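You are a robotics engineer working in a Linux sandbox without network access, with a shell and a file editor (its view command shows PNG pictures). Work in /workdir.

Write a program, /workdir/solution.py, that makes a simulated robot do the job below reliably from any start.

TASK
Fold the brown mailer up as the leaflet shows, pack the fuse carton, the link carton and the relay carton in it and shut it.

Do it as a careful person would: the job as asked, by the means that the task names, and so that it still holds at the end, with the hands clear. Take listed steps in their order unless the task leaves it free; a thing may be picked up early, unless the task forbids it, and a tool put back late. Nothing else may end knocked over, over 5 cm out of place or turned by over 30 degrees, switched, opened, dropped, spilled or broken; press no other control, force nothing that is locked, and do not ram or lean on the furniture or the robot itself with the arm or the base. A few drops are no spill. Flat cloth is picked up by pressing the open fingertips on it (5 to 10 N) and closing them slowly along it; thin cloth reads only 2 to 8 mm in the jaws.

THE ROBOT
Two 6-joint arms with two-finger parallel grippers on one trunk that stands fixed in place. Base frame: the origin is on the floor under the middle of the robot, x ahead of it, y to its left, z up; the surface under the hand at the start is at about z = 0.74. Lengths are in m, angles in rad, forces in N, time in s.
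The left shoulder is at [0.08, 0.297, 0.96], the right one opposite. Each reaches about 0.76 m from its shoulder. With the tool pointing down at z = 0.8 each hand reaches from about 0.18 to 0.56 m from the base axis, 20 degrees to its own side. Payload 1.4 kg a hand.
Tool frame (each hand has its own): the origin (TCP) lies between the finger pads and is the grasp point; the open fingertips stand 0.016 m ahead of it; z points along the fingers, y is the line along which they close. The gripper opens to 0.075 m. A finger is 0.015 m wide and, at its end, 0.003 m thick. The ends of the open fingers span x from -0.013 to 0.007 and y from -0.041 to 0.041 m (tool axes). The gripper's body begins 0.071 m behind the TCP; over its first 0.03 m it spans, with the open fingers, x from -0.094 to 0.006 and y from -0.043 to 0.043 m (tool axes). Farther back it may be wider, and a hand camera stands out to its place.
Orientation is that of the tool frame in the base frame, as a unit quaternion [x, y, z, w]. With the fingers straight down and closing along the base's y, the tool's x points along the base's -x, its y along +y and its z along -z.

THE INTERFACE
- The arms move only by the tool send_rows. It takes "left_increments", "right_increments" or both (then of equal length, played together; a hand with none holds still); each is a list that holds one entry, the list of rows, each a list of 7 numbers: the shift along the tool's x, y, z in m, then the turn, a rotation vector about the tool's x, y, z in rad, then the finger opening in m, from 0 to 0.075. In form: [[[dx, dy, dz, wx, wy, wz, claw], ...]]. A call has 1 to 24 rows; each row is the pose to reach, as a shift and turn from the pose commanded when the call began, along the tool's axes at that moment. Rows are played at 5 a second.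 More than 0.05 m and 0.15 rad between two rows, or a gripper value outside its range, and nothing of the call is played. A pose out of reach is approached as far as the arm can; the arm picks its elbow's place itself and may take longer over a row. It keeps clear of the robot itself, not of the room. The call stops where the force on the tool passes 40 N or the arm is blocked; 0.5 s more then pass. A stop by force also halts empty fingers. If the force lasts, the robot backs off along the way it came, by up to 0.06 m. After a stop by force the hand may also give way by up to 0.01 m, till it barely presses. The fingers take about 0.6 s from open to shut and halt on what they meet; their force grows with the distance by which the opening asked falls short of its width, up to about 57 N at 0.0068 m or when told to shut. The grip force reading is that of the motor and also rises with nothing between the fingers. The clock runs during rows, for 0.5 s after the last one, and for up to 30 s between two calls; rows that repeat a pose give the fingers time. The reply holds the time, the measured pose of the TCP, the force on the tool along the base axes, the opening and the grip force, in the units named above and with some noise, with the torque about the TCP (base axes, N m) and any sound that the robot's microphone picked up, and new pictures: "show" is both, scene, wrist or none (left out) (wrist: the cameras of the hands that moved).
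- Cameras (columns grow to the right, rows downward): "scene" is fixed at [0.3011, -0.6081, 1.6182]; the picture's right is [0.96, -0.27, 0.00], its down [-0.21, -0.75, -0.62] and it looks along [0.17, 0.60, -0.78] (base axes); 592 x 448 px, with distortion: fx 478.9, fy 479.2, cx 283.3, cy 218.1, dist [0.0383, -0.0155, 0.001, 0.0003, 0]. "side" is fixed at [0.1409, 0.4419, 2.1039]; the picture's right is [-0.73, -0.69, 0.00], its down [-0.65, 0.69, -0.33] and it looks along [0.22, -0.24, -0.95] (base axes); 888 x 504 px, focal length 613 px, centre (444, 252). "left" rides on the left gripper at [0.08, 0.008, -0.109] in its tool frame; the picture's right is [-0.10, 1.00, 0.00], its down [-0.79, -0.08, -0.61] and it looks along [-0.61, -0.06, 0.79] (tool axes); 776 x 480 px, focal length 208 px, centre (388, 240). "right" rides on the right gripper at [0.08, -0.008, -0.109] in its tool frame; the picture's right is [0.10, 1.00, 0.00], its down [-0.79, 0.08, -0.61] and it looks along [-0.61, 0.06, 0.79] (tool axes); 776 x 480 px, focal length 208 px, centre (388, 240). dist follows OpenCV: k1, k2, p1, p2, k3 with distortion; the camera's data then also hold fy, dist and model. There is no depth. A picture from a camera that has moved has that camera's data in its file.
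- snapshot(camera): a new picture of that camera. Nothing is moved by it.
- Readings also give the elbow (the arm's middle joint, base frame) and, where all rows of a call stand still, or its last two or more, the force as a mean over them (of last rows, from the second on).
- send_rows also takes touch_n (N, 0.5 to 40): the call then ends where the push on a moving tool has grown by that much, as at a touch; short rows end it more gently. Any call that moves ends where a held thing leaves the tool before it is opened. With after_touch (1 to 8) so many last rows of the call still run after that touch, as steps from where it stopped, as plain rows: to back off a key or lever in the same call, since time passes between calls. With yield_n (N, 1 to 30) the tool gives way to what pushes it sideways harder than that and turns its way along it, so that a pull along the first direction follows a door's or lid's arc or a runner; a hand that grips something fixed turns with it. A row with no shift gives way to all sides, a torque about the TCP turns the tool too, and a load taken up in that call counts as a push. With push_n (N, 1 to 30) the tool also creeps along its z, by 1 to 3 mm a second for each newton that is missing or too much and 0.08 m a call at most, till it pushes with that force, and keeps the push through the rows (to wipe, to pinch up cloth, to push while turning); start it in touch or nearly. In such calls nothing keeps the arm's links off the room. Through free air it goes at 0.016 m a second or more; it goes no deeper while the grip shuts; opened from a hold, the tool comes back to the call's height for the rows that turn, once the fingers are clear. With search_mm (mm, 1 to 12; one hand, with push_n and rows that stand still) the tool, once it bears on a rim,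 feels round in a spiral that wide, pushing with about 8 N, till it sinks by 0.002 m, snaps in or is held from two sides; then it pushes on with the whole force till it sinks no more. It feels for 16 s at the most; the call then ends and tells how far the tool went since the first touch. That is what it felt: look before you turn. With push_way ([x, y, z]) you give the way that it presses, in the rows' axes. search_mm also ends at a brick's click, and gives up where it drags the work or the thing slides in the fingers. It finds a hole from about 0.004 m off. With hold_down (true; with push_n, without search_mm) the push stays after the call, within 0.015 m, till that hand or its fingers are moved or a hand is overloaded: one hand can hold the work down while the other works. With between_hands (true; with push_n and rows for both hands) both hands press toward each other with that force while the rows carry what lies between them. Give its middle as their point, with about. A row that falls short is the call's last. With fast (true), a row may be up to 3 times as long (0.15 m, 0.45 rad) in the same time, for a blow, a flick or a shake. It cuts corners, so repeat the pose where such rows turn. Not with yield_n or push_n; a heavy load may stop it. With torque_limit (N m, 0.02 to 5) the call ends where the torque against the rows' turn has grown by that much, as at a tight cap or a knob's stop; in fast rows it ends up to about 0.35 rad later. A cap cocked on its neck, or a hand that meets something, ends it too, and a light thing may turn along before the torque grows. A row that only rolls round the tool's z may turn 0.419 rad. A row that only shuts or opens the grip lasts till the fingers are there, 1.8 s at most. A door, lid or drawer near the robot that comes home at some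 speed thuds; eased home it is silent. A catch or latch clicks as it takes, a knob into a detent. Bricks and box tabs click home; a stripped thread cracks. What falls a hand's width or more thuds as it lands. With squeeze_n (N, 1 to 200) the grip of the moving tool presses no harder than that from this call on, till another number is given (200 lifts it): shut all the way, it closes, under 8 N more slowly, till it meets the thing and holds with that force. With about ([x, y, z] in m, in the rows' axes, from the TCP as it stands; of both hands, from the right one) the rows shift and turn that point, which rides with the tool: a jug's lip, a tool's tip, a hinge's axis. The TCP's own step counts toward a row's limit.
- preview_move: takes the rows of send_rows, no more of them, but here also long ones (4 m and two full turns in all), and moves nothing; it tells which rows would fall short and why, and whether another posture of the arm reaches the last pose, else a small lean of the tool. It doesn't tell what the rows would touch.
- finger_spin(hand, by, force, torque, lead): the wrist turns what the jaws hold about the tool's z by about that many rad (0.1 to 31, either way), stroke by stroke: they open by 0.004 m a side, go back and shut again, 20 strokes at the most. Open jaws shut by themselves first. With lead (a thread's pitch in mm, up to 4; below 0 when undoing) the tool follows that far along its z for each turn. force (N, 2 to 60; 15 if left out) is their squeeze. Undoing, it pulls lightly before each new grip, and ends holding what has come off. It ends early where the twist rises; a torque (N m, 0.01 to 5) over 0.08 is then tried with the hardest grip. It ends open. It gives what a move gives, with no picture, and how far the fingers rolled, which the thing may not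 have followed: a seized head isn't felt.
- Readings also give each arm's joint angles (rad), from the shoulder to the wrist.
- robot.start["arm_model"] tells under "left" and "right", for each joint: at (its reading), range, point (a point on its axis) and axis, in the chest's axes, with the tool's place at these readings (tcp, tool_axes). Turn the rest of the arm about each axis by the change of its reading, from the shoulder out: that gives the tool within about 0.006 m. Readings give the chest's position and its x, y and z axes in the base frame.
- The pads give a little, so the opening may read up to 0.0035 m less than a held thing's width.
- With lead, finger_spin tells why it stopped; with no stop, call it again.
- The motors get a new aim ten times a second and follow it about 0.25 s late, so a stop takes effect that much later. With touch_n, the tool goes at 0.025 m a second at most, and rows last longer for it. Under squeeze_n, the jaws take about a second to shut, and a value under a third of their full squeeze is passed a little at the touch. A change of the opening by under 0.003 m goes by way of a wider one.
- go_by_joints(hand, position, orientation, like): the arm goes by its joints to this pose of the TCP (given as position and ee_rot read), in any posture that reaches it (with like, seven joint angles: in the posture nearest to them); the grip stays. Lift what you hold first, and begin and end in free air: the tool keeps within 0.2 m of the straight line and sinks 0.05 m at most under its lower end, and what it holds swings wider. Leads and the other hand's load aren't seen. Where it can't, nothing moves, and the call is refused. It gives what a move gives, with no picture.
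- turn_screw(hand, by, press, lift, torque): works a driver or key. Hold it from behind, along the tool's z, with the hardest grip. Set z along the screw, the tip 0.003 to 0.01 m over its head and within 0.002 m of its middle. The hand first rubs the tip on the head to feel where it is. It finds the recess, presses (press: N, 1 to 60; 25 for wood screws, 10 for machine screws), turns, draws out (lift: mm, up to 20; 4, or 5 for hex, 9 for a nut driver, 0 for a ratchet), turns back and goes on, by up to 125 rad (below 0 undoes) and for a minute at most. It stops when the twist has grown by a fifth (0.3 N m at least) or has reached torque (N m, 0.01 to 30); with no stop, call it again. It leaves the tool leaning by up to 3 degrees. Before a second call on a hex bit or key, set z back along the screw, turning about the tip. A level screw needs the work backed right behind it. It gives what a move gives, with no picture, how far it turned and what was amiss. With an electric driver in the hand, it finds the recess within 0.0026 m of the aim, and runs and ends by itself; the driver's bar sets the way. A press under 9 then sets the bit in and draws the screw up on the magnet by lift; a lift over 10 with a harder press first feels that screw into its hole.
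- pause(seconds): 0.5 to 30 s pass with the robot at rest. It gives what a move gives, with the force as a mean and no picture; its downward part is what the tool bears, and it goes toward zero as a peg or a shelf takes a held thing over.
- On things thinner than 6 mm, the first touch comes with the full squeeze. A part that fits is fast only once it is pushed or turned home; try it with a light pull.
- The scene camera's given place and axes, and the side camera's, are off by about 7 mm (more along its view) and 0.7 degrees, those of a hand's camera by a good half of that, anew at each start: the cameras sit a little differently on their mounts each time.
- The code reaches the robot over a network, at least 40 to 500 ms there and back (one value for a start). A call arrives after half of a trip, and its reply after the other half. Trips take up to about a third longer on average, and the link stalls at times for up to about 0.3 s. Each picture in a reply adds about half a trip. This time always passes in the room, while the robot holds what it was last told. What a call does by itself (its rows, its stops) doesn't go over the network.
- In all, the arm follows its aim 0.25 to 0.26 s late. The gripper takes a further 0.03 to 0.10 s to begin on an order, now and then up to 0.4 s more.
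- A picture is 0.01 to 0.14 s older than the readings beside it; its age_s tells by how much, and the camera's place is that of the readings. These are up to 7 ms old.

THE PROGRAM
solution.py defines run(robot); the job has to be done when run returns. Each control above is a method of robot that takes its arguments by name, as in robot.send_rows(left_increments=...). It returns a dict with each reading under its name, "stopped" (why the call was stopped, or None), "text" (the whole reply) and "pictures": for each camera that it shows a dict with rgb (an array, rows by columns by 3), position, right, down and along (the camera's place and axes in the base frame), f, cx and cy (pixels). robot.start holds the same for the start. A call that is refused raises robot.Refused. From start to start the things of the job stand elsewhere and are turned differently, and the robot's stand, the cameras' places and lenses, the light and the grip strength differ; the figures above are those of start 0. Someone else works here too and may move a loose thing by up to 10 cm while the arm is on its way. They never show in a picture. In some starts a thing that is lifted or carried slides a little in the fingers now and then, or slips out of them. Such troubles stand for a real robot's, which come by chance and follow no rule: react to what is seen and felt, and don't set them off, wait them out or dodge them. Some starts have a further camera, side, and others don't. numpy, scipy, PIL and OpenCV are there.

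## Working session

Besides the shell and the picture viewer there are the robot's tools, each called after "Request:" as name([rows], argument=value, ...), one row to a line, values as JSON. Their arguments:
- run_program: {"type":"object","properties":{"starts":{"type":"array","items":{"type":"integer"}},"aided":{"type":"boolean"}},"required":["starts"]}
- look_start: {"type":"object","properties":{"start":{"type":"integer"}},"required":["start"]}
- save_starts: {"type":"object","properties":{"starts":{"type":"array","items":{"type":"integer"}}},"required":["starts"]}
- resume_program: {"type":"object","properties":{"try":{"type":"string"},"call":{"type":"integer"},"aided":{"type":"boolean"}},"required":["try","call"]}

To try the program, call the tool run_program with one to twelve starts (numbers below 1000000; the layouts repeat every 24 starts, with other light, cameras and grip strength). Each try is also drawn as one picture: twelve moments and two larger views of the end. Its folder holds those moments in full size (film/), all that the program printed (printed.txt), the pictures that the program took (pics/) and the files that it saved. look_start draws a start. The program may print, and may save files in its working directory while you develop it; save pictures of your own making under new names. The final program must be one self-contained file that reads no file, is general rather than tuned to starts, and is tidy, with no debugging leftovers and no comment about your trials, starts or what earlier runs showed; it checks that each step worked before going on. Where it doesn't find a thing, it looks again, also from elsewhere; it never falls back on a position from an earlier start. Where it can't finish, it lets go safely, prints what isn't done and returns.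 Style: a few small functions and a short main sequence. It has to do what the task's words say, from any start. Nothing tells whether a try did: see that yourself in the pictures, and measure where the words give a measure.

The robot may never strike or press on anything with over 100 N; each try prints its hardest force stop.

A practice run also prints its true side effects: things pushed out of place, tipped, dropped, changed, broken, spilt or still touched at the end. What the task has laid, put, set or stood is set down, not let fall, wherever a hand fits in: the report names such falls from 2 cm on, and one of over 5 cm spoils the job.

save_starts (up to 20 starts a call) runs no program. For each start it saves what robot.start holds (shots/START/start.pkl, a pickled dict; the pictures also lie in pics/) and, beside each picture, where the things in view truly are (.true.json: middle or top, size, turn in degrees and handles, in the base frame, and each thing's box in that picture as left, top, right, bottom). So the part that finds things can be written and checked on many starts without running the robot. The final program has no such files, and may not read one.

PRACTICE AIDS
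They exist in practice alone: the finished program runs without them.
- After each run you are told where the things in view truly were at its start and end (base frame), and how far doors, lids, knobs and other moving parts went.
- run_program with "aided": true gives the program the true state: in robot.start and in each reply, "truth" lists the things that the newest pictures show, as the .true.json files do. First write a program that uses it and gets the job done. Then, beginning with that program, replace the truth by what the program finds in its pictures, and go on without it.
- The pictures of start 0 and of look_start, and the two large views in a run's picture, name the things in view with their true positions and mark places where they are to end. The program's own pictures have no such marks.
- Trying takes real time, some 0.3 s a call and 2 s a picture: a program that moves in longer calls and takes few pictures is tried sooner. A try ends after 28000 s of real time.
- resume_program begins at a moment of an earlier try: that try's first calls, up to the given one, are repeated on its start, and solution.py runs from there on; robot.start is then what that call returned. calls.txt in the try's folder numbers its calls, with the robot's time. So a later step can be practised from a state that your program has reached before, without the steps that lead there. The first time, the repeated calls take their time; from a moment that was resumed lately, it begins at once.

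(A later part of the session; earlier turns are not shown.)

```bash
cd /workdir && cat src/50_fold.py
```

```text
FRICTION = 0.65


class Worker:
    """A hand at the mailer. Its steps are given from the mailer's middle: x to the hand's own side, y away."""

    def __init__(self, mailer, side, heading=-90):
        self.mailer, self.cell, self.hand = mailer, mailer.cell, mailer.cell.hands[side]
        self.side, self.heading, self.flip = side, heading, np.diag([1, side, 1, 1])

    @property
    def other(self):
        return Worker(self.mailer, -self.side, self.heading)

    @property
    def frame(self):
        return self.mailer.pose @ pose(axes=turn(Z, -90 - self.heading)) @ np.diag([self.side, 1, 1, 1])

    def placed(self, step):
        step = moved(self.frame, step)
        return Step(step.pose @ self.flip, step.gap, step.push * np.repeat([1, self.side], 3))

    def local(self, tool):
        return inv(self.frame) @ tool @ self.flip

    def move(self, *steps, **options):
        self.cell.move({self.hand: [self.placed(step) for step in steps]}, **options)

    def look(self, expect=()):
        self.mailer.look("scene", self.hand.name, expect=expect)

    def approach(self, step):
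        """Swing to a step near the mailer, look from there, and follow if it has been moved meanwhile."""
        for _ in range(3):
            self.cell.swing({self.hand: self.placed(step)})
            self.look()
            if norm(offset(self.hand.step.pose, self.placed(step).pose)[:3]) < 15:
                return
        raise Trouble("the mailer does not stay in its place")

    def shift(self, *shifts, gap=None, **options):
        """Stop pressing, then go to places given from where the hand is."""
        here = Step(self.local(self.hand.step.pose), self.hand.gap if gap is None else gap)
        self.move(here, here, *[shifted(here, shift) for shift in shifts], **options)

    def pinch(self, step):
        self.move(step._replace(gap=0), settle=3, squeeze_n=200)
        self.check_pinch()

    def check_pinch(self):
        require(1.2 < self.hand.opening < 6, "the fingers do not hold the card")


def shifted(step, shift):
    return Step(pose(shift) @ step.pose, step.gap)


def toward(angle):
    return turn(-Y, angle) @ X


def leaning(angle, tilt=35):
    """Tool axes for fingers that lie flat on a panel which has risen by this angle."""
    return turn(-Y, angle - 90) @ pointing(90, tilt)


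def arc(start, end):
    return np.linspace(start, end, int(abs(end - start) / 7) + 2)


def through(shape, *stages):
    """The steps that shape gives as its numbers pass through the stages."""
    return [shape(*stage) for pair in zip(stages, stages[1:]) for stage in np.linspace(*pair, 6)[1:]]


def rest(cell, *hands, out=370):
    cell.swing({hand: Step(pose([300, -hand.side * out, 960], pointing(0, 0)), 60) for hand in hands or cell.hands.values()})


def survey(mailer):
    """Find the blank, and picture it from postures like those of the work to come."""
    cell, shots = mailer.cell, []
    postures = [((230, 0, 110), leaning(90, 28)), ((190, 0, 90), leaning(40)), ((150, 60, 110), pointing(134, 38, -120)),
                ((60, -20, 90), leaning(90)), ((40, 0, 90), leaning(122)), ((25, -59, 90), pointing(180, 33)),
                ((60, -60, 100), pointing(90, 0)), ((200, -90, 180), pointing(100, 5))]
    rest(cell)
    views = cell.views()
    mailer.pose = lying(400, 0, -90)
    for worker in Worker(mailer, -1), Worker(mailer, 1):
        for place, axes in postures:
            cell.swing({worker.hand: worker.placed(touch(np.array(place), axes, 16 * Z, 60))})
            shots.append((*cell.views(worker.hand.name), worker.hand, worker.hand.joints))
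        rest(cell, worker.hand)
    scene, = cell.views("scene")
    require(np.mean(scene.table[views[0].card]) < 0.004, "the blank has been moved meanwhile")
    mailer.find(views)
    calibrate(cell, mailer, scene, shots)


def press(worker, place, axes, gap, force):
    steps = [touch(place, axes, (6, 0, 16), gap, -push * Z) for push in (0, force)]
    worker.cell.swing({worker.hand: worker.placed(shifted(steps[0], 90 * Z))})
    worker.move(shifted(steps[0], 6 * Z))
    worker.move(*steps, speed=15)


def glide(middle, way, degrees):
    """Stages of a turn about a point which at the same time goes its way."""
    return [pose(share * way) @ hinge(middle, Z, share * degrees) for share in np.linspace(0, 1, 12)]


def upright(hand, place):
    """The steepest tool axes with which the arm reaches a place on the table."""
    way = (place - hand.chain.points[0])[:2]
    heading = np.degrees(np.arctan2(way[1], way[0]))
    return pointing(heading, max(-8, (norm(way) - 440) / 4.3), -heading)


def press_tracks(cell, stages):
    """The ways of two small panels, one for each hand, that stay in easy reach for as many stages as can be."""
    spots = [(x, y, CARD) for x, y in both_halves([(0, -85), (127, -88), (135, 0), (203, 0), (127, 88), (118, 185), (0, 265)])]
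    tracks = np.array([carry(stage, spots) for stage in stages]).swapaxes(0, 1)

    def merit(pair):
        reach = np.max([norm((track - hand.chain.points[0])[:, :2], axis=1) for track, hand in zip(pair, cell.hands.values())], 0)
        fine = (reach < 520) & (np.min(pair, 0)[:, 0] > 345) & ((pair[0] - pair[1])[:, 1] > 170)
        return np.cumprod(fine).sum(), -reach.max()

    best = max(((left, right) for left in tracks for right in tracks), key=merit)
    require(merit(best)[0] > 1, "the blank cannot be reached with both hands")
    return np.array(best)[:, :merit(best)[0]]


def drag(mailer, way, degrees):
    """Slide and turn the flat blank under the fingertips of both hands."""
    cell, paths = mailer.cell, {}
    stages = [stage @ mailer.pose for stage in glide(carry(mailer.pose, MIDDLE), 1.1 * way, 1.1 * degrees)]
    for hand, places in zip(cell.hands.values(), press_tracks(cell, stages)):
        pushes = [8 * (FRICTION * step / (norm(step) + 0.05) - Z) for step in np.diff(places, axis=0, append=places[-1:])]
        paths[hand] = [touch(place, upright(hand, place), (3, 0, 16), 0, push) for place, push in zip(places, pushes)]
    cell.swing({hand: shifted(path[0], 70 * Z) for hand, path in paths.items()})
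    cell.move({hand: [shifted(path[0], 6 * Z)] for hand, path in paths.items()})
    cell.move({hand: [shifted(path[0], 0 * Z), *path] for hand, path in paths.items()}, speed=25)
    cell.move({hand: [shifted(path[-1], height * Z) for height in (0, 90)] for hand, path in paths.items()})
    note(f" drag {len(places)} aimed {stages[len(places) - 1][:2, 3].round()} {heading_of(stages[len(places) - 1]):.0f}")


def sideways(side, out):
    """The pose at which the front wall faces one hand and the lid the other."""
    return lying(403, -side * out, 90 - 90 * side)


def line_up(mailer, side):
    """Bring the blank near, then turn it sideways."""
    goal = sideways(side, 38) @ hinge(MIDDLE, Z, 12 * side)
    for _ in range(9):
        mailer.search()
        way, degrees = carry(goal, MIDDLE) - carry(mailer.pose, MIDDLE), heading_of(goal @ inv(mailer.pose))
        if abs(way[0]) < 15 and abs(way[1]) < 20 and abs(degrees) < 18:
            return rest(mailer.cell)
        drag(mailer, way, degrees if norm(way) < 70 else 0)
    raise Trouble("the blank does not follow the fingers")


def span(worker, crease, width, now):
    """Grip a panel between its crease and its edge and tip it up, so that the edge stays off the table."""
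    x, y, _ = crease = crease + CARD / 2 * Z
    width = (width * toward(now) + CARD / 2 * toward(now - 90))[0]
    gap, wide, angle = width + 7, min(75, width + 12), 52 - now

    def at_edge(clear, push=0 * Z):
        return touch(np.array([x + width + clear, y, 0]), leaning(84, 28), (6, -gap / 2, 16), gap, push)

    def at_crease(tip, inside, spread, order, push, share=1):
        return touch(crease - inside * X, leaning(90 + tip, 28), (6, spread / 2, 16), order,
                     -push * Z, (6, spread * (share - 0.5), 16))

    worker.approach(shifted(at_edge(5), 65 * Z))
    worker.move(shifted(at_edge(5), 6 * Z))
    worker.move(at_edge(5, -2 * Z), at_edge(-2, -2 * Z - 2 * X), speed=20, settle=1)
    inside = x + 2 - carry(worker.local(worker.hand.at), (6, gap / 2, 16))[0]
    worker.move(at_crease(-2.6, inside, gap, gap, 4, 0.5), at_crease(-2.6, inside, gap, gap, 13, 0.85), settle=2)
    force = np.clip(13 + 22 - worker.hand.force[2], 7, 20)
    note(f" span press {force:.0f}")
    worker.move(at_crease(-2.6, inside, gap, gap, force, 0.85), settle=1)
    worker.move(at_crease(-2.6, inside, gap - 2, 0, force, 0.85), settle=1, squeeze_n=14)
    note(" span closed")
    worker.move(*[at_crease(tip, inside, gap - 2, 0, force) for tip in (-2, -1.4, -0.8, -0.2, 0.4, 1.2, 3, 5)],
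                *[at_crease(tip, inside - 3.5, width, 0, force) for tip in arc(10, angle)], speed=40)
    note(f"span {angle:.0f} inside {inside:.0f} g {worker.hand.opening - width:.1f}")
    if worker.hand.opening > width - 9:
        worker.move(*[at_crease(angle - 12, inside - 3.5, width, order, push)
                      for order, push in [(0, force), (wide, force / 2), (wide, 0)]], speed=40)
    worker.shift(15 * Z, speed=40, squeeze_n=200)
    worker.move(shifted(at_edge(5), 65 * Z))


def on_card(crease, angle, reach, force=0 * Z):
    """The fingers pinching a panel that stands at an angle, so far from its crease."""
    return touch(crease + reach * toward(angle), leaning(angle), 16 * Z, 0, force)


def take_edge(worker, name, crease, width):
    """Tip a flat panel up, get the outer finger under it and pinch it. Gives how far from the crease."""
    angles, reach = worker.mailer.angles, width - 24
    for _ in range(5):
        if angles[name] + angles["back"] < 18:
            span(worker, crease * [1, 1, 0] + CARD / 2 * Z, width, max(0, angles[name]))
            worker.look({name: angles[name] + 12})
    now = angles[name] + angles["back"]
    require(now >= 18, "the edge stays on the table")
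    ready, way = on_card(crease, max(38, now - 12), reach), 35 * (X if now < 50 else toward(now))
    ready = ready._replace(gap=2 * (reach * toward(38)[2] - 8) / toward(38)[0])
    worker.cell.swing({worker.hand: worker.placed(shifted(ready, way + 45 * Z))})
    worker.move(shifted(ready, way), ready, speed=40)
    worker.pinch(ready)
    note("scoop")
    return reach


def work_crease(worker, steps, seconds, **options):
    """Card springs back: bend the panel far over and let the crease set there."""
    worker.move(*steps, **options)
    for waited in range(0, seconds, 30):
        worker.cell.pause(min(30, seconds - waited))
    note("over")


def let_go(worker, gap=26, back=60):
    worker.shift(0 * Z, -back * worker.local(worker.hand.at)[:3, 2], gap=gap, speed=60)
    note(" left")


def tow(worker, goal):
    """Slide the mailer to a pose by the wall that the hand pinches."""
    mailer, hand = worker.mailer, worker.hand
    stages = glide(mailer.pose[:3, 3], (goal - mailer.pose)[:3, 3], heading_of(goal @ inv(mailer.pose)))
    worker.cell.move({hand: [moved(stage, hand.step) for stage in stages]})
    mailer.pose = goal


def raise_front(mailer, side):
    worker, crease = Worker(mailer, side, 90 - 90 * side), np.array([59, 28, CARD / 2])
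    mailer.loose = ["front"]
    reach = take_edge(worker, "front", crease, 62.7)
    over = [on_card(crease, angle, reach, -angle / 35 * Z) for angle in arc(84, 139)]
    work_crease(worker, [on_card(crease, angle, reach, -2 * Z) for angle in arc(38, 84)] + over, 60)
    worker.move(*over[::-1])
    tow(worker, sideways(side, -62))
    let_go(worker)
    rest(worker.cell, worker.hand)
    mailer.look(expect={"front": 83})
    require(mailer.angles["front"] > 70, "the front wall has sprung back")


def raise_back(mailer, side):
    """The back wall is led by the tuck flap, at the far end of the lid, while the other hand holds the floor down."""
    worker, crease = Worker(mailer, side, 90 + 90 * side), np.array([59, 0, CARD / 2])
    mailer.loose, now = ["front", "tuck"], max(0, mailer.angles["back"])
    reach = take_edge(worker, "tuck", crease + 177.2 * toward(now), 57.1)
    mailer.loose.append("back")

    def lift(angle, force=0):
        return on_card(crease + 177.2 * toward(angle), np.interp(angle, [48, 142], [38, 112]), reach,
                       1.5 * toward(angle + 90) - force * toward(angle))

    press(worker.other, np.array([20, -10, CARD]), leaning(74, 16), 0, 12)
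    worker.move(*[lift(angle) for angle in arc(now + 3, 98)], lift(98, 5))
    note(" 98")
    worker.other.shift(75 * toward(80), [140, 0, 80])
    rest(worker.cell, worker.other.hand)
    over = [lift(angle, np.interp(angle, [98, 125], [5, 3])) for angle in arc(98, 142)]
    work_crease(worker, over, 60)
    worker.move(*over[::-1], *[lift(angle, 3) for angle in arc(98, 84)])
    let_go(worker)
    worker.shift([-130, 0, 10])
    mailer.look(expect={"back": 79, "tuck": -7})
    require(mailer.angles["back"] > 60, "the back wall has sprung back")


def front_grip(gap=0, force=0):
    return touch(np.array([25, -59, 40]), pointing(180, 33), 16 * Z, gap, -force * Z)


def release(mailer):
    if mailer.holder:
        let_go(Worker(mailer, mailer.holder.side))
        rest(mailer.cell, mailer.holder)
        mailer.holder = None


def hold_front(worker):
    """Pinch the front wall and press it to the table."""
    def ready():
        return moved(hinge(-59 * Y, X, 90 - worker.mailer.angles["front"]), front_grip(30))

    if worker.mailer.holder is not worker.hand:
        release(worker.mailer)
        worker.approach(shifted(ready(), 60 * Z))
        worker.move(ready(), speed=60)
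        worker.pinch(ready())
        worker.mailer.holder = worker.hand
        worker.move(front_grip(0, 8))
        note(" hold front")


def face_robot(worker):
    hold_front(worker)
    worker.move(front_grip(0, 1))
    tow(worker, lying(420, 0, -90))
    worker.move(front_grip(0, 8))
    worker.mailer.look()
    require(abs(heading_of(worker.mailer.pose) + 90) < 8, "the mailer has not turned along")


def fold_ear(worker, name):
    """Lead an ear round its upright crease with a fingertip."""
    wall, crease, axis, _ = PANELS[name, 1]
    along, force, axes = (-89, 0, pointing(190, 35)) if wall == "front" else (89, 0.7, pointing(134, 38, -120))
    angles = worker.mailer.angles

    def lead(angle, clear=6):
        frame = panel_frames(angles)[wall] @ hinge(crease, axis, angle)
        spot = np.interp(angle, [0, 60], [147, 139]), along, -clear
        return touch(carry(frame, spot), axes, 16 * Z, 0, force * angle / 150 * frame[:3, 2])

    hold_front(worker.other)
    worker.approach(shifted(lead(0, 30), [70, 0, 60]))
    worker.move(shifted(lead(0, 30), 40 * X), lead(0, 30))
    work_crease(worker, [lead(angle) for angle in arc(0, 152)], 20, speed=50)
    worker.move(*[lead(angle) for angle in arc(152, 70)], speed=50)
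    worker.shift([70, -10, 40])
    worker.look({(name, worker.side): 88})
    require(angles[name, worker.side] > 65, f"the {name} has sprung back")


def tuck_grip(angles, gap=0, force=0):
    frames, nod = panel_frames(angles), sum(angles.get(name, 0) for name in ("back", "lid", "tuck")) - 90
    return touch(carry(frames["tuck"], (56, 273, CARD / 2)), turn(X, max(4 - nod / 2, nod)) @ pointing(180, 42), 16 * Z, gap,
                 -force * frames["lid"][:3, 1])


def pinch_tuck(worker):
    """Take the standing lid by the corner of its tuck flap and draw it upright."""
    angles = worker.mailer.angles
    worker.approach(shifted(tuck_grip(angles, 70), [90, -20, 0]))
    worker.move(shifted(tuck_grip(angles, 70), 60 * X), tuck_grip(angles, 70), tuck_grip({"back": 90}, 30), speed=60)
    worker.pinch(tuck_grip({"back": 90}))
    worker.move(tuck_grip({"back": 90}, force=5), speed=40)
    note(" upright")


def raise_side(worker):
    """Lift the mailer so that the fingers get under a side flap, set it down again and lead the flap up to the ears."""
    def under(angle):
        """At first the flap's edge rests on the sloping back of the shut fingers, then their tip leads it."""
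        edge, slope = [103.4, 0, CARD / 2] + 130 * toward(angle) + CARD / 2 * toward(angle - 90), max(angle, 49)
        tip = edge - np.interp(angle, [12, 50], [20, 25]) * toward(slope) + 3.5 * toward(slope - 90)
        return touch(tip + np.interp(angle, [30, 80], [-42, -15]) * Y, leaning(33, 25), 16 * Z)

    worker.approach(shifted(under(12), [40, 0, 50]))
    worker.other.move(front_grip(), moved(pose(32 * Z) @ hinge(np.array([25, 0, 40]), Y, 3), front_grip()))
    note("lifted")
    worker.move(shifted(under(12), 40 * X), under(12), speed=50)
    worker.other.move(front_grip(), front_grip(0, 14), speed=50)
    note("down")
    worker.move(*[under(angle) for angle in arc(12, 90)], speed=60)
    note(" under")
    worker.look({("outer", worker.side): 84})
    require(worker.mailer.angles["outer", worker.side] > 55, "the side flap has not come up")
    worker.move(*through(astride_side, (90, 83, 43, 33, 22), (90, 128, 47, 40, 22)), speed=50)
    note(" 135")
    worker.move(*through(astride_side, (90, 128, 47, 40, 22), (90, 136, 55, 46, 10), (80, 153, 53, 44, 8), (70, 166, 50, 42, 6)), speed=50)
    note("prebent")


def astride_side(outer, inner, reach, lean, clear=4.5, force=0):
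    """One finger so far down the inner wall, the other behind the outer wall, as these point at their angles."""
    top, outward = [103.4, -5, CARD / 2] + 63 * toward(outer) + 3.4 * toward(outer + 90), toward(outer - 90)
    tip = top + reach * toward(inner) + 4.5 * toward(inner - 90)
    gap = np.clip(((top - tip) @ outward + clear) / (toward(lean - 90) @ outward), 1, 75)
    return touch(tip, leaning(lean, 25), (0, gap / 2, 16), gap, -force * Z, (0, gap / 2, 4))


def seat_tabs(worker):
    """Bring the inner wall round till its tabs spring into their slots, then press them home by the wall top."""
    flat, pressed, steep = (90, 213, 17, 33, 6, 0), (90, 213, 17, 33, 6, 18), (90, 250, 50, 79, 4.5, 0)
    worker.move(*through(astride_side, (90, 190, 38, 52, 4.5, 0), (90, 232, 47, 66, 4.5, 0), steep), speed=50)
    for _ in range(3):
        note(" steep")
        worker.move(*through(astride_side, steep, (90, 267, 45, 89, 4.5, 0), (90, 270, 49, 90, 4.2, 0)), speed=10, settle=2)
        note(" home")
        worker.move(astride_side(90, 270, 54, 90, 4.2), speed=10, settle=1)
        note(" slid")
        worker.move(astride_side(90, 266, 55, 89, 5), settle=2)
        note(" eased")
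        worker.move(*through(astride_side, (90, 266, 55, 89, 5, 0), steep, (90, 222, 35, 53, 6, 0), flat, pressed), speed=50, settle=2)
        note("pressed")
        if worker.cell.clicks:
            break
        worker.move(*through(astride_side, pressed, (90, 236, 15, 58, 4.5, 8), steep), speed=20)
    worker.move(astride_side(*flat), *[shifted(astride_side(90, 195, 20, 35, 10), shift) for shift in (3 * Z, [60, -20, 50])], speed=60)


def roll_side(worker):
    """Roll a side flap over the ears. For the first one the other hand draws the back wall upright, so that its ear lies low."""
    mailer, holder = worker.mailer, worker.other
    outer, rim, inner = [(name, worker.side) for name in ("outer", "rim", "inner")]
    hold_front(holder)
    if mailer.angles[inner]:
        worker.approach(shifted(astride_side(55, 160, 42, 35, 14), [40, 0, 60]))
        worker.move(shifted(astride_side(55, 160, 42, 35, 14), [30, 0, 20]), astride_side(70, 166, 50, 42, 6), speed=50)
    else:
        raise_side(worker)
    mailer.angles.update({outer: 74, rim: 80, inner: 10})
    if mailer.angles["inner", holder.side]:
        worker.cell.pause(15)
    else:
        release(mailer)
        pinch_tuck(holder)
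    worker.move(*through(astride_side, (70, 166, 50, 42, 6), (82, 174, 44, 46, 5), (90, 190, 38, 52, 4.5)), speed=50)
    note(" astride 190")
    mailer.angles.update({outer: 52, rim: 55, inner: 60})
    seat_tabs(worker)
    if not mailer.holder:
        let_go(holder, 40, 50)
    rest(worker.cell, *[hand for hand in worker.cell.hands.values() if hand is not mailer.holder])
    require(worker.cell.clicks, "the tabs have not clicked home")
    mailer.angles.update({outer: 90, rim: 90, inner: 90, "back": 86, "front": 87, "tuck": 2,
                          ("front ear", worker.side): 90, ("back ear", worker.side): 90})
    mailer.loose, worker.cell.clicks = ["lid"], 0
    mailer.look()
```

```bash
cd /workdir && cat src/30_arm.py && cat exp/dev.py
```

```text
HAND_WEIGHT_AT = np.array([-35, 0, -85])
SAG = np.array([0, 1, 3.2, 3.1, 13, 7.5]) * 1e-5  # rad for each mm of lever
STIFFNESS = np.array([260, 320, 270, 24, 16, 10])  # N m for each rad

NO_PUSH = np.zeros(6)

Step = namedtuple("Step", "pose gap push", defaults=(0, NO_PUSH))


def touch(place, axes, point, gap=0, force=0 * Z, acting=None):
    """The step that brings a point of the hand to a place, pushing there or at another point."""
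    lever = axes @ (point if acting is None else acting)
    return Step(pose(place - axes @ point, axes), gap, np.r_[force, np.cross(lever, force)])


def moved(frame, step):
    return Step(frame @ step.pose, step.gap, (step.push.reshape(2, 3) @ frame[:3, :3].T).ravel())


class Trouble(Exception):
    """A step did not work."""


def require(condition, complaint):
    if not condition:
        raise Trouble(complaint)


class Hand:
    """One arm. Poses are true ones in mm; bias holds by how much its joints are misread."""

    def __init__(self, name, start):
        self.name, self.side = name, 1 if name == "right" else -1
        self.chain = Chain(start["arm_model"][name], np.array(start["chest position"]))
        self.bias, self.base = np.zeros(6), np.eye(4)
        self.gap = 1000 * start[name + "_finger_gap"]
        self.read(start)
        self.plan, self.push, self.berth = self.joints, NO_PUSH, None
        self.mount = inv(self.chain.forward(self.joints)[0]) @ camera_pose(start["pictures"][name])

    def read(self, reply):
        joints = np.array(reply[self.name + "_joint angles"])[self.chain.used]
        told = pose(1000 * np.array(reply[self.name + "_position"]),
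                    Rotation.from_quat(reply[self.name + "_ee_rot"]).as_matrix())
        exact = self.chain.inverse(told, joints)
        self.joints = joints if exact is None else exact
        self.force = np.array(reply[self.name + "_ft_force"])
        self.opening = 1000 * reply[self.name + "_finger_gap"]

    def bend(self, joints):
        """The true joint angles: misread by a bias, and sagging under the hand's weight."""
        tool, jacobian = self.chain.forward(joints)
        lever = jacobian[2] + np.cross(jacobian[3:].T, tool[:3, :3] @ HAND_WEIGHT_AT)[:, 2]
        return joints + self.bias - SAG * lever

    def true(self, joints):
        return self.base @ self.chain.forward(self.bend(joints))[0]

    @property
    def at(self):
        return self.true(self.joints)

    @property
    def step(self):
        return Step(self.true(self.plan), self.gap, self.push)

    def solve(self, goal, near):
        joints = self.chain.inverse(inv(self.base) @ goal, near, self.bend)
        require(joints is not None, f"the {self.name} hand cannot reach {goal[:3, 3].round()}")
        return joints

    def reaches(self, *steps):
        """Whether the steps can be reached with the elbow still well bent."""
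        postures = (self.chain.inverse(inv(self.base) @ step.pose, self.chain.guess(step.pose), self.bend, 0.001) for step in steps)
        return all(joints is not None and joints[2] > 0.6 for joints in postures)

    def order(self, joints, push):
        """The pose to command so that the soft joints press with this force."""
        torques = self.chain.forward(joints)[1].T @ push / 1000
        return self.chain.forward(np.clip(joints + torques / STIFFNESS, *self.chain.limits.T))[0]

    def rows(self, path, counts):
        rows, joints = [], self.plan
        for last, step, count in zip(path, path[1:], counts):
            for share in np.arange(1, count + 1) / count:
                joints = self.solve(last.pose @ nudge(share * offset(last.pose, step.pose)), joints)
                rows.append((joints, step.gap, last.push + share * (step.push - last.push)))
        return rows

    def increments(self, rows):
        start = self.order(self.plan, self.push)
        return [(np.r_[offset(start, self.order(joints, push)), gap] / [1e3, 1e3, 1e3, 1, 1, 1, 1e3]).tolist()
                for joints, gap, push in rows]


def row_count(last, step, speed, times=1):
    way = offset(last.pose, step.pose)
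    return 1 + int(times * max(norm(way[:3]) / (0.2 * speed), norm(way[3:]) / 0.12,
                               norm((step.push - last.push)[:3]) / 6))


class Cell:
    def __init__(self, robot):
        self.robot, self.reply, self.clicks = robot, robot.start, 0
        self.left, self.right = Hand("left", robot.start), Hand("right", robot.start)
        self.hands = {-1: self.left, 1: self.right}
        self.scene = camera_pose(robot.start["pictures"]["scene"])

    def take(self, reply):
        self.reply = reply
        self.clicks += reply["text"].count("click")
        for hand in self.hands.values():
            hand.read(reply)

    def pause(self, seconds):
        self.take(self.robot.pause(seconds=seconds))

    def views(self, *cameras):
        self.pause(0.5)
        eyes = {"scene": self.scene, **{hand.name: hand.at @ hand.mount for hand in self.hands.values()}}
        return [View(self.robot.snapshot(camera=name)["pictures"][name], eyes[name]) for name in cameras or eyes]

    def move(self, paths, speed=100, settle=0, **options):
        """Take each hand through its steps on straight lines, the hands keeping pace with each other."""
        paths = {hand: [hand.step, *steps] for hand, steps in paths.items()}
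        counts = np.max([[row_count(*pair, speed) for pair in zip(path, path[1:])] for path in paths.values()], 0)
        rows = {hand: hand.rows(path, counts) for hand, path in paths.items()}
        self.play({hand: own + own[-1:] * settle for hand, own in rows.items()}, options)

    def swing(self, steps, **options):
        """Take each hand to its step through free air, all joints turning evenly."""
        ways = {hand: hand.solve(step.pose, hand.chain.guess(step.pose)) - hand.plan for hand, step in steps.items()}
        count = max(row_count(Step(hand.true(hand.plan + way * i / 8)), Step(hand.true(hand.plan + way * (i + 1) / 8)), 200, 8)
                    for hand, way in ways.items() for i in range(8))
        self.play({hand: [(hand.plan + way * (i + 1) / count, steps[hand].gap, NO_PUSH) for i in range(count)]
                   for hand, way in ways.items()}, options)

    def play(self, rows, options, stops=0):
        """Send rows, 24 at a time."""
        while any(rows.values()):
            self.take(self.robot.send_rows(
                **{hand.name + "_increments": [hand.increments(own[:24])] for hand, own in rows.items()}, **options))
            if self.reply["stopped"] or "out of reach" in self.reply["text"]:
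                return self.play(self.rows_left(rows, self.reply["stopped"] or "out of reach", stops), options, stops + 1)
            for hand, own in rows.items():
                hand.plan, hand.gap, hand.push = own[:24][-1]
            rows = {hand: own[24:] for hand, own in rows.items()}

    def rows_left(self, rows, stop, stops):
        """The rows to go on with after a stop. The only harmless one is for card that slid from between open fingers."""
        count = max(map(len, rows.values()))
        rows = {hand: rows.get(hand, count * [(hand.plan, hand.gap, hand.push)]) for hand in self.hands.values()}
        for hand in rows:
            hand.plan, hand.push = hand.joints, NO_PUSH
        slid = re.search(r"row (\d+) \((\w+) hand\): the held thing left", stop)
        require(slid and stops < 6, stop)
        hand = getattr(self, slid[2])
        played = rows[hand][:int(slid[1])]
        require(played[-1][1] > 0, stop)
        nearest = np.argmin([norm(joints - hand.joints) for joints, *_ in played])
        return {hand: own[nearest:] for hand, own in rows.items()}

import pickle,os,sys,time,copy
np.set_printoptions(precision=1,suppress=True,linewidth=200)
LOG=open('log.txt','w'); REC=[]; TR=[]
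def log(*a): print(*a,file=LOG,flush=True)
_print=print
def print(*a,**k):
    _print(*a,**k)
    if not k: _print('!!',D.n,*a,file=LOG,flush=True)
def trace(*a):
    TR.append(a)
    if a[0]!='fit': log('  ',*a)
STD={'stops so far','taken','stopped','text','clock','pictures','truth','chest position','chest axes'}
SHORT={'front wall':'front','back wall':'back','lid':'lid','tuck flap':'tuck'}
for _s,_n in((1,'right '),(-1,'left ')):
    for _a,_b in(('outer','outer wall'),('rim','wall top'),('inner','inner wall'),('wing','lid wing'),('front ear',)*2,('back ear',)*2): SHORT[_n+_b]=(_a,_s)
wrap=lambda a,p=360:(a+p/2)%p-p/2
nm=lambda n:n if isinstance(n,str) else n[0].replace(' ear','E')+'LR'[n[1]>0]
HK=('bias','base','mount','gap','plan','push','joints','force','opening')
class Spy:
    def __init__(s,robot):
        s.r=robot; s.Refused=robot.Refused; s.fake=type(robot).__name__=='FakeRobot'; s.start=robot.start
        s.no=int(sys.argv[1]) if s.fake else int(os.getcwd().split('start')[-1].split('_')[0])
        s.n=0; s.A={}; s.A0={}; s.M=s.M0=None; s.K={}; s.G=np.eye(4); s.m=None; s.S={}; s.last=None; s.clock=0; s.see(robot.start)
    def see(s,r):
        for t in r.get('truth') or []:
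            if 'now' in t and t['name'][13:] in SHORT: s.A[SHORT[t['name'][13:]]]=t['now']
            if t['name']=='brown mailer': s.M=(*[round(1000*v) for v in t['centre'][:2]],round(t['yaw']),t['tilt'])
            if t['name'].endswith('carton'): s.K[t['name']]=(*[round(1000*v) for v in t['centre']],round(t['yaw']),t.get('tilt'))
    def keep(s):
        m=s.m
        if m: s.S[s.n]=copy.deepcopy(dict(h={h.name:{k:getattr(h,k) for k in HK} for h in m.cell.hands.values()},scene=m.cell.scene,m={k:v for k,v in vars(m).items() if k not in('cell','holder')},holder=m.holder and m.holder.side,d={k:getattr(s,k) for k in('A','M','K','G','n')}))
    def __getattr__(s,name):
        def call(**k):
            s.keep(); r=getattr(s.r,name)(**k); s.n+=1; s.see(r); s.clock=r.get('clock',s.clock)
            s.last=next((h for h in('left','right') if h+'_increments' in k),s.last)
            x={a:v for a,v in r.items() if a not in STD and not a.startswith(('left_','right_')) and 'allow' not in a}
            if x or r['stopped']: log('  #',s.n,x or '',r['stopped'] or '')
            REC.append(dict(n=s.n,call=name,r={a:v for a,v in r.items() if a!='pictures'},pics=r['pictures'],A=dict(s.A),M=s.M,K=dict(s.K))); return r
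        return call
def note(tag='',*cams):
    m=D.m; h=getattr(m.cell,D.last or 'left')
    if not D.fake and PICS and not tag.startswith(' '):
        for cam in('scene',*cams): D.snapshot(camera=cam)
    Bi=inv(m.pose); ch={n:a for n,a in D.A.items() if abs(a-D.A0.get(n,0))>.9}; D.A0.update(ch)
    log(D.n,f'{D.clock:.0f}s',tag.strip(),f"{h.name[0]} e{(carry(Bi@h.at,16*Z)-carry(Bi@h.step.pose,16*Z)).round().astype(int)} F{(Bi[:3,:3]@h.force).round().astype(int)} g{h.opening:.1f}".replace('  ',' ').replace('[ ','['),D.M if D.M!=D.M0 else '',' '.join(f'{nm(k)}={v:.0f}' for k,v in ch.items())); D.M0=D.M
    if D.fake: log('      ',D.r.report())
def judge(m,err=None):
    if not D.M:
        log(D.n,'   look',TR[-1][1:3],m.numbers().round())
        if err: raise err
        return
    P=D.G@lying(*D.M[:3]); e=offset(P,m.pose); e=np.r_[e[:2],np.degrees(e[5])]; ea={n:m.angles[n]-D.A.get(n,0) for n in m.free}
    bad=norm(e[:2])>7 or abs(e[2])>3; worse=[n for n,v in ea.items() if abs(v)>15]
    if not D.fake: log(D.n,'   look',*TR[-1][1:3],e.round(),' '.join(f'{nm(n)}{v:+.0f}' for n,v in ea.items() if abs(v)>2.5),'BAD' if bad or worse else '',err or '')
    if D.fake or HELP and bad: m.pose=P
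    for n in [n for n in PANELS if n in m.free or m.angles[n]] if D.fake else worse if HELP else []: m.angles[n]=D.A.get(n,0)
    if err and not HELP: raise err
def install():
    global locate,calibrate,shows,survey,attempt
    att=attempt
    def attempt(m,w,*a): log(D.n,'==',w.__name__,*[x if isinstance(x,(str,int)) else getattr(x,'side','') if isinstance(x,Worker) else getattr(x,'name','') for x in a],f'{D.clock:.0f}s'); return att(m,w,*a)
    fit,loc,cal,init=Mailer.fit,locate,calibrate,Mailer.__init__
    def i(m,c): init(m,c); D.m=m
    def f(m,views):
        try: D.fake or fit(m,views)
        except Trouble as e: return judge(m,e)
        judge(m)
    def l(views,c):
        k=D.K.get(c.name); P=k and D.G@lying(k[0],k[1],k[3])
        if D.fake: return P
        p=loc(views,c)
        log(D.n,'   locate',c.name[:5],len(views),k,None if p is None else np.r_[(p-P)[:2,3],wrap(heading_of(p)-heading_of(P),180)].round() if k else np.r_[p[:2,3],heading_of(p)].round()); return p
    def k(c,m,*a):
        cal(c,m,*a); log(D.n,'calibrated',TR[-1][1:3],m.numbers(),D.M,*[np.degrees(h.bias[3:]) for h in c.hands.values()])
        if D.M: D.G=m.pose@inv(lying(*D.M[:3]))
    Mailer.__init__,Mailer.fit,locate,calibrate=i,f,l,k
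    if D.fake:
        class V: table=np.zeros(1); card=np.ones(1,bool); overlap=lambda f:0
        Cell.views=lambda c,*a:c.pause(.5) or [V]*len(a or 'abc'); Mailer.find=f; calibrate=lambda *a:note(' surveyed'); shows=lambda *a:True
def restore(run,n):
    S=pickle.load(open(f'/workdir/runs/{run}_start{D.no}/states.pkl','rb')); D.start=S['start']; S=S[n]; m=Mailer(Cell(D))
    for h in m.cell.hands.values(): vars(h).update(S['h'][h.name])
    vars(m).update(S['m']); m.cell.scene=S['scene']; m.holder=m.cell.hands.get(S['holder']); vars(D).update(S['d']); return m
def known():
    S=pickle.load(open(f'/workdir/runs/061_start{D.no}/states.pkl','rb'))[58]; m=Mailer(Cell(D))
    for h in m.cell.hands.values(): vars(h).update({k:S['h'][h.name][k] for k in('bias','base','mount')})
    m.pose=S['m']['pose']; m.cell.scene=S['scene']; D.G=S['d']['G']; rest(m.cell); return m
def fresh(**A):
    m=Mailer(Cell(D)); m.pose=D.r.B; rest(m.cell); D.r.set({(k if k[-1] not in'LR' else (k[:-1].replace('E',' ear'),1 if k[-1]=='R' else -1)):v for k,v in A.items()}); m.look(expect={n:0 for n in PANELS if nm(n) in A}); m.loose=['lid'] if 'innerL' in A else [n for n in('front','back','tuck') if n in A]; return m
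PICS=HELP=True
_run=run
def run(robot):
    global D
    D=Spy(robot); install(); t0=time.time()
    try: go()
    except Trouble as e: log('TROUBLE',e)
    finally:
        D.keep(); log('END',D.n,f'{D.clock:.0f}s real {time.time()-t0:.0f}s',D.M,D.K,' '.join(f'{nm(k)}={v:.0f}' for k,v in D.A.items()))
        pickle.dump(REC,open('rec.pkl','wb')); pickle.dump(dict(D.S,start=D.start),open('states.pkl','wb'))
def go(): _run(D)
```

```bash
cd /workdir && cat src/20_model.py
```

```text
# The blank as it lies flat, in mm: x to the right, y toward the lid, z up from the table.
CARD = 3.0
MIDDLE = np.array([0, 45, CARD])


def both_halves(half):
    return half + [(-x, y) for x, y in half[::-1]]


def blank_panels():
    """name: (parent, point on the crease, axis of the crease, outline)"""
    ear = [(100, 62), (151, 62), (154.5, 66), (154.5, 104), (130, 117.5), (100, 120)]
    panels = {
        "floor": (None, (0, 0), X, both_halves([(103.4, -59), (103.4, 59)])),
        "front": ("floor", (0, -59), -X, both_halves(
            [(4, -112), (8, -115), (10, -121.7), (100, -121.7), (100, -59)])),
        "back": ("floor", (0, 59), X, both_halves([(100, 59), (100, 121.8)])),
        "lid": ("back", (0, 121.8), X, both_halves([(92, 121.8), (92, 236.2)])),
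        "tuck": ("lid", (0, 236.2), X, both_halves(
            [(87.3, 236.2), (87.3, 271), (84.4, 282), (76, 290.4), (65, 293.3)])),
    }
    for side in (1, -1):
        for name, parent, crease, outline in [
            ("front ear", "front", 100, [(x, -y) for x, y in ear[::-1]]),
            ("back ear", "back", 100, ear),
            ("outer", "floor", 103.4, [(103.4, -60), (166.4, -60), (166.4, 60), (103.4, 60)]),
            ("rim", ("outer", side), 166.4, [(166.4, -56), (173.2, -56), (173.2, 56), (166.4, 56)]),
            ("inner", ("rim", side), 173.2, [(173.2, -56), (233.5, -53), (233.5, 53), (173.2, 56)]),
            ("wing", "lid", 92, [(92, 124), (102, 126), (115, 133), (130, 148), (146, 172),
                                 (146, 211), (92, 229.5)]),
        ]:
            panels[name, side] = (parent, (side * crease, 0), -side * Y,
                                  [(side * x, y) for x, y in outline[::side]])
    return {name: (parent, np.r_[point, CARD / 2], axis, np.array(outline, float))
            for name, (parent, point, axis, outline) in panels.items()}


PANELS = blank_panels()


def panel_frames(angles):
    frames = {None: np.eye(4)}
    for name, (parent, point, axis, _) in PANELS.items():
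        frames[name] = frames[parent] @ hinge(point, axis, angles.get(name, 0))
    return frames
```

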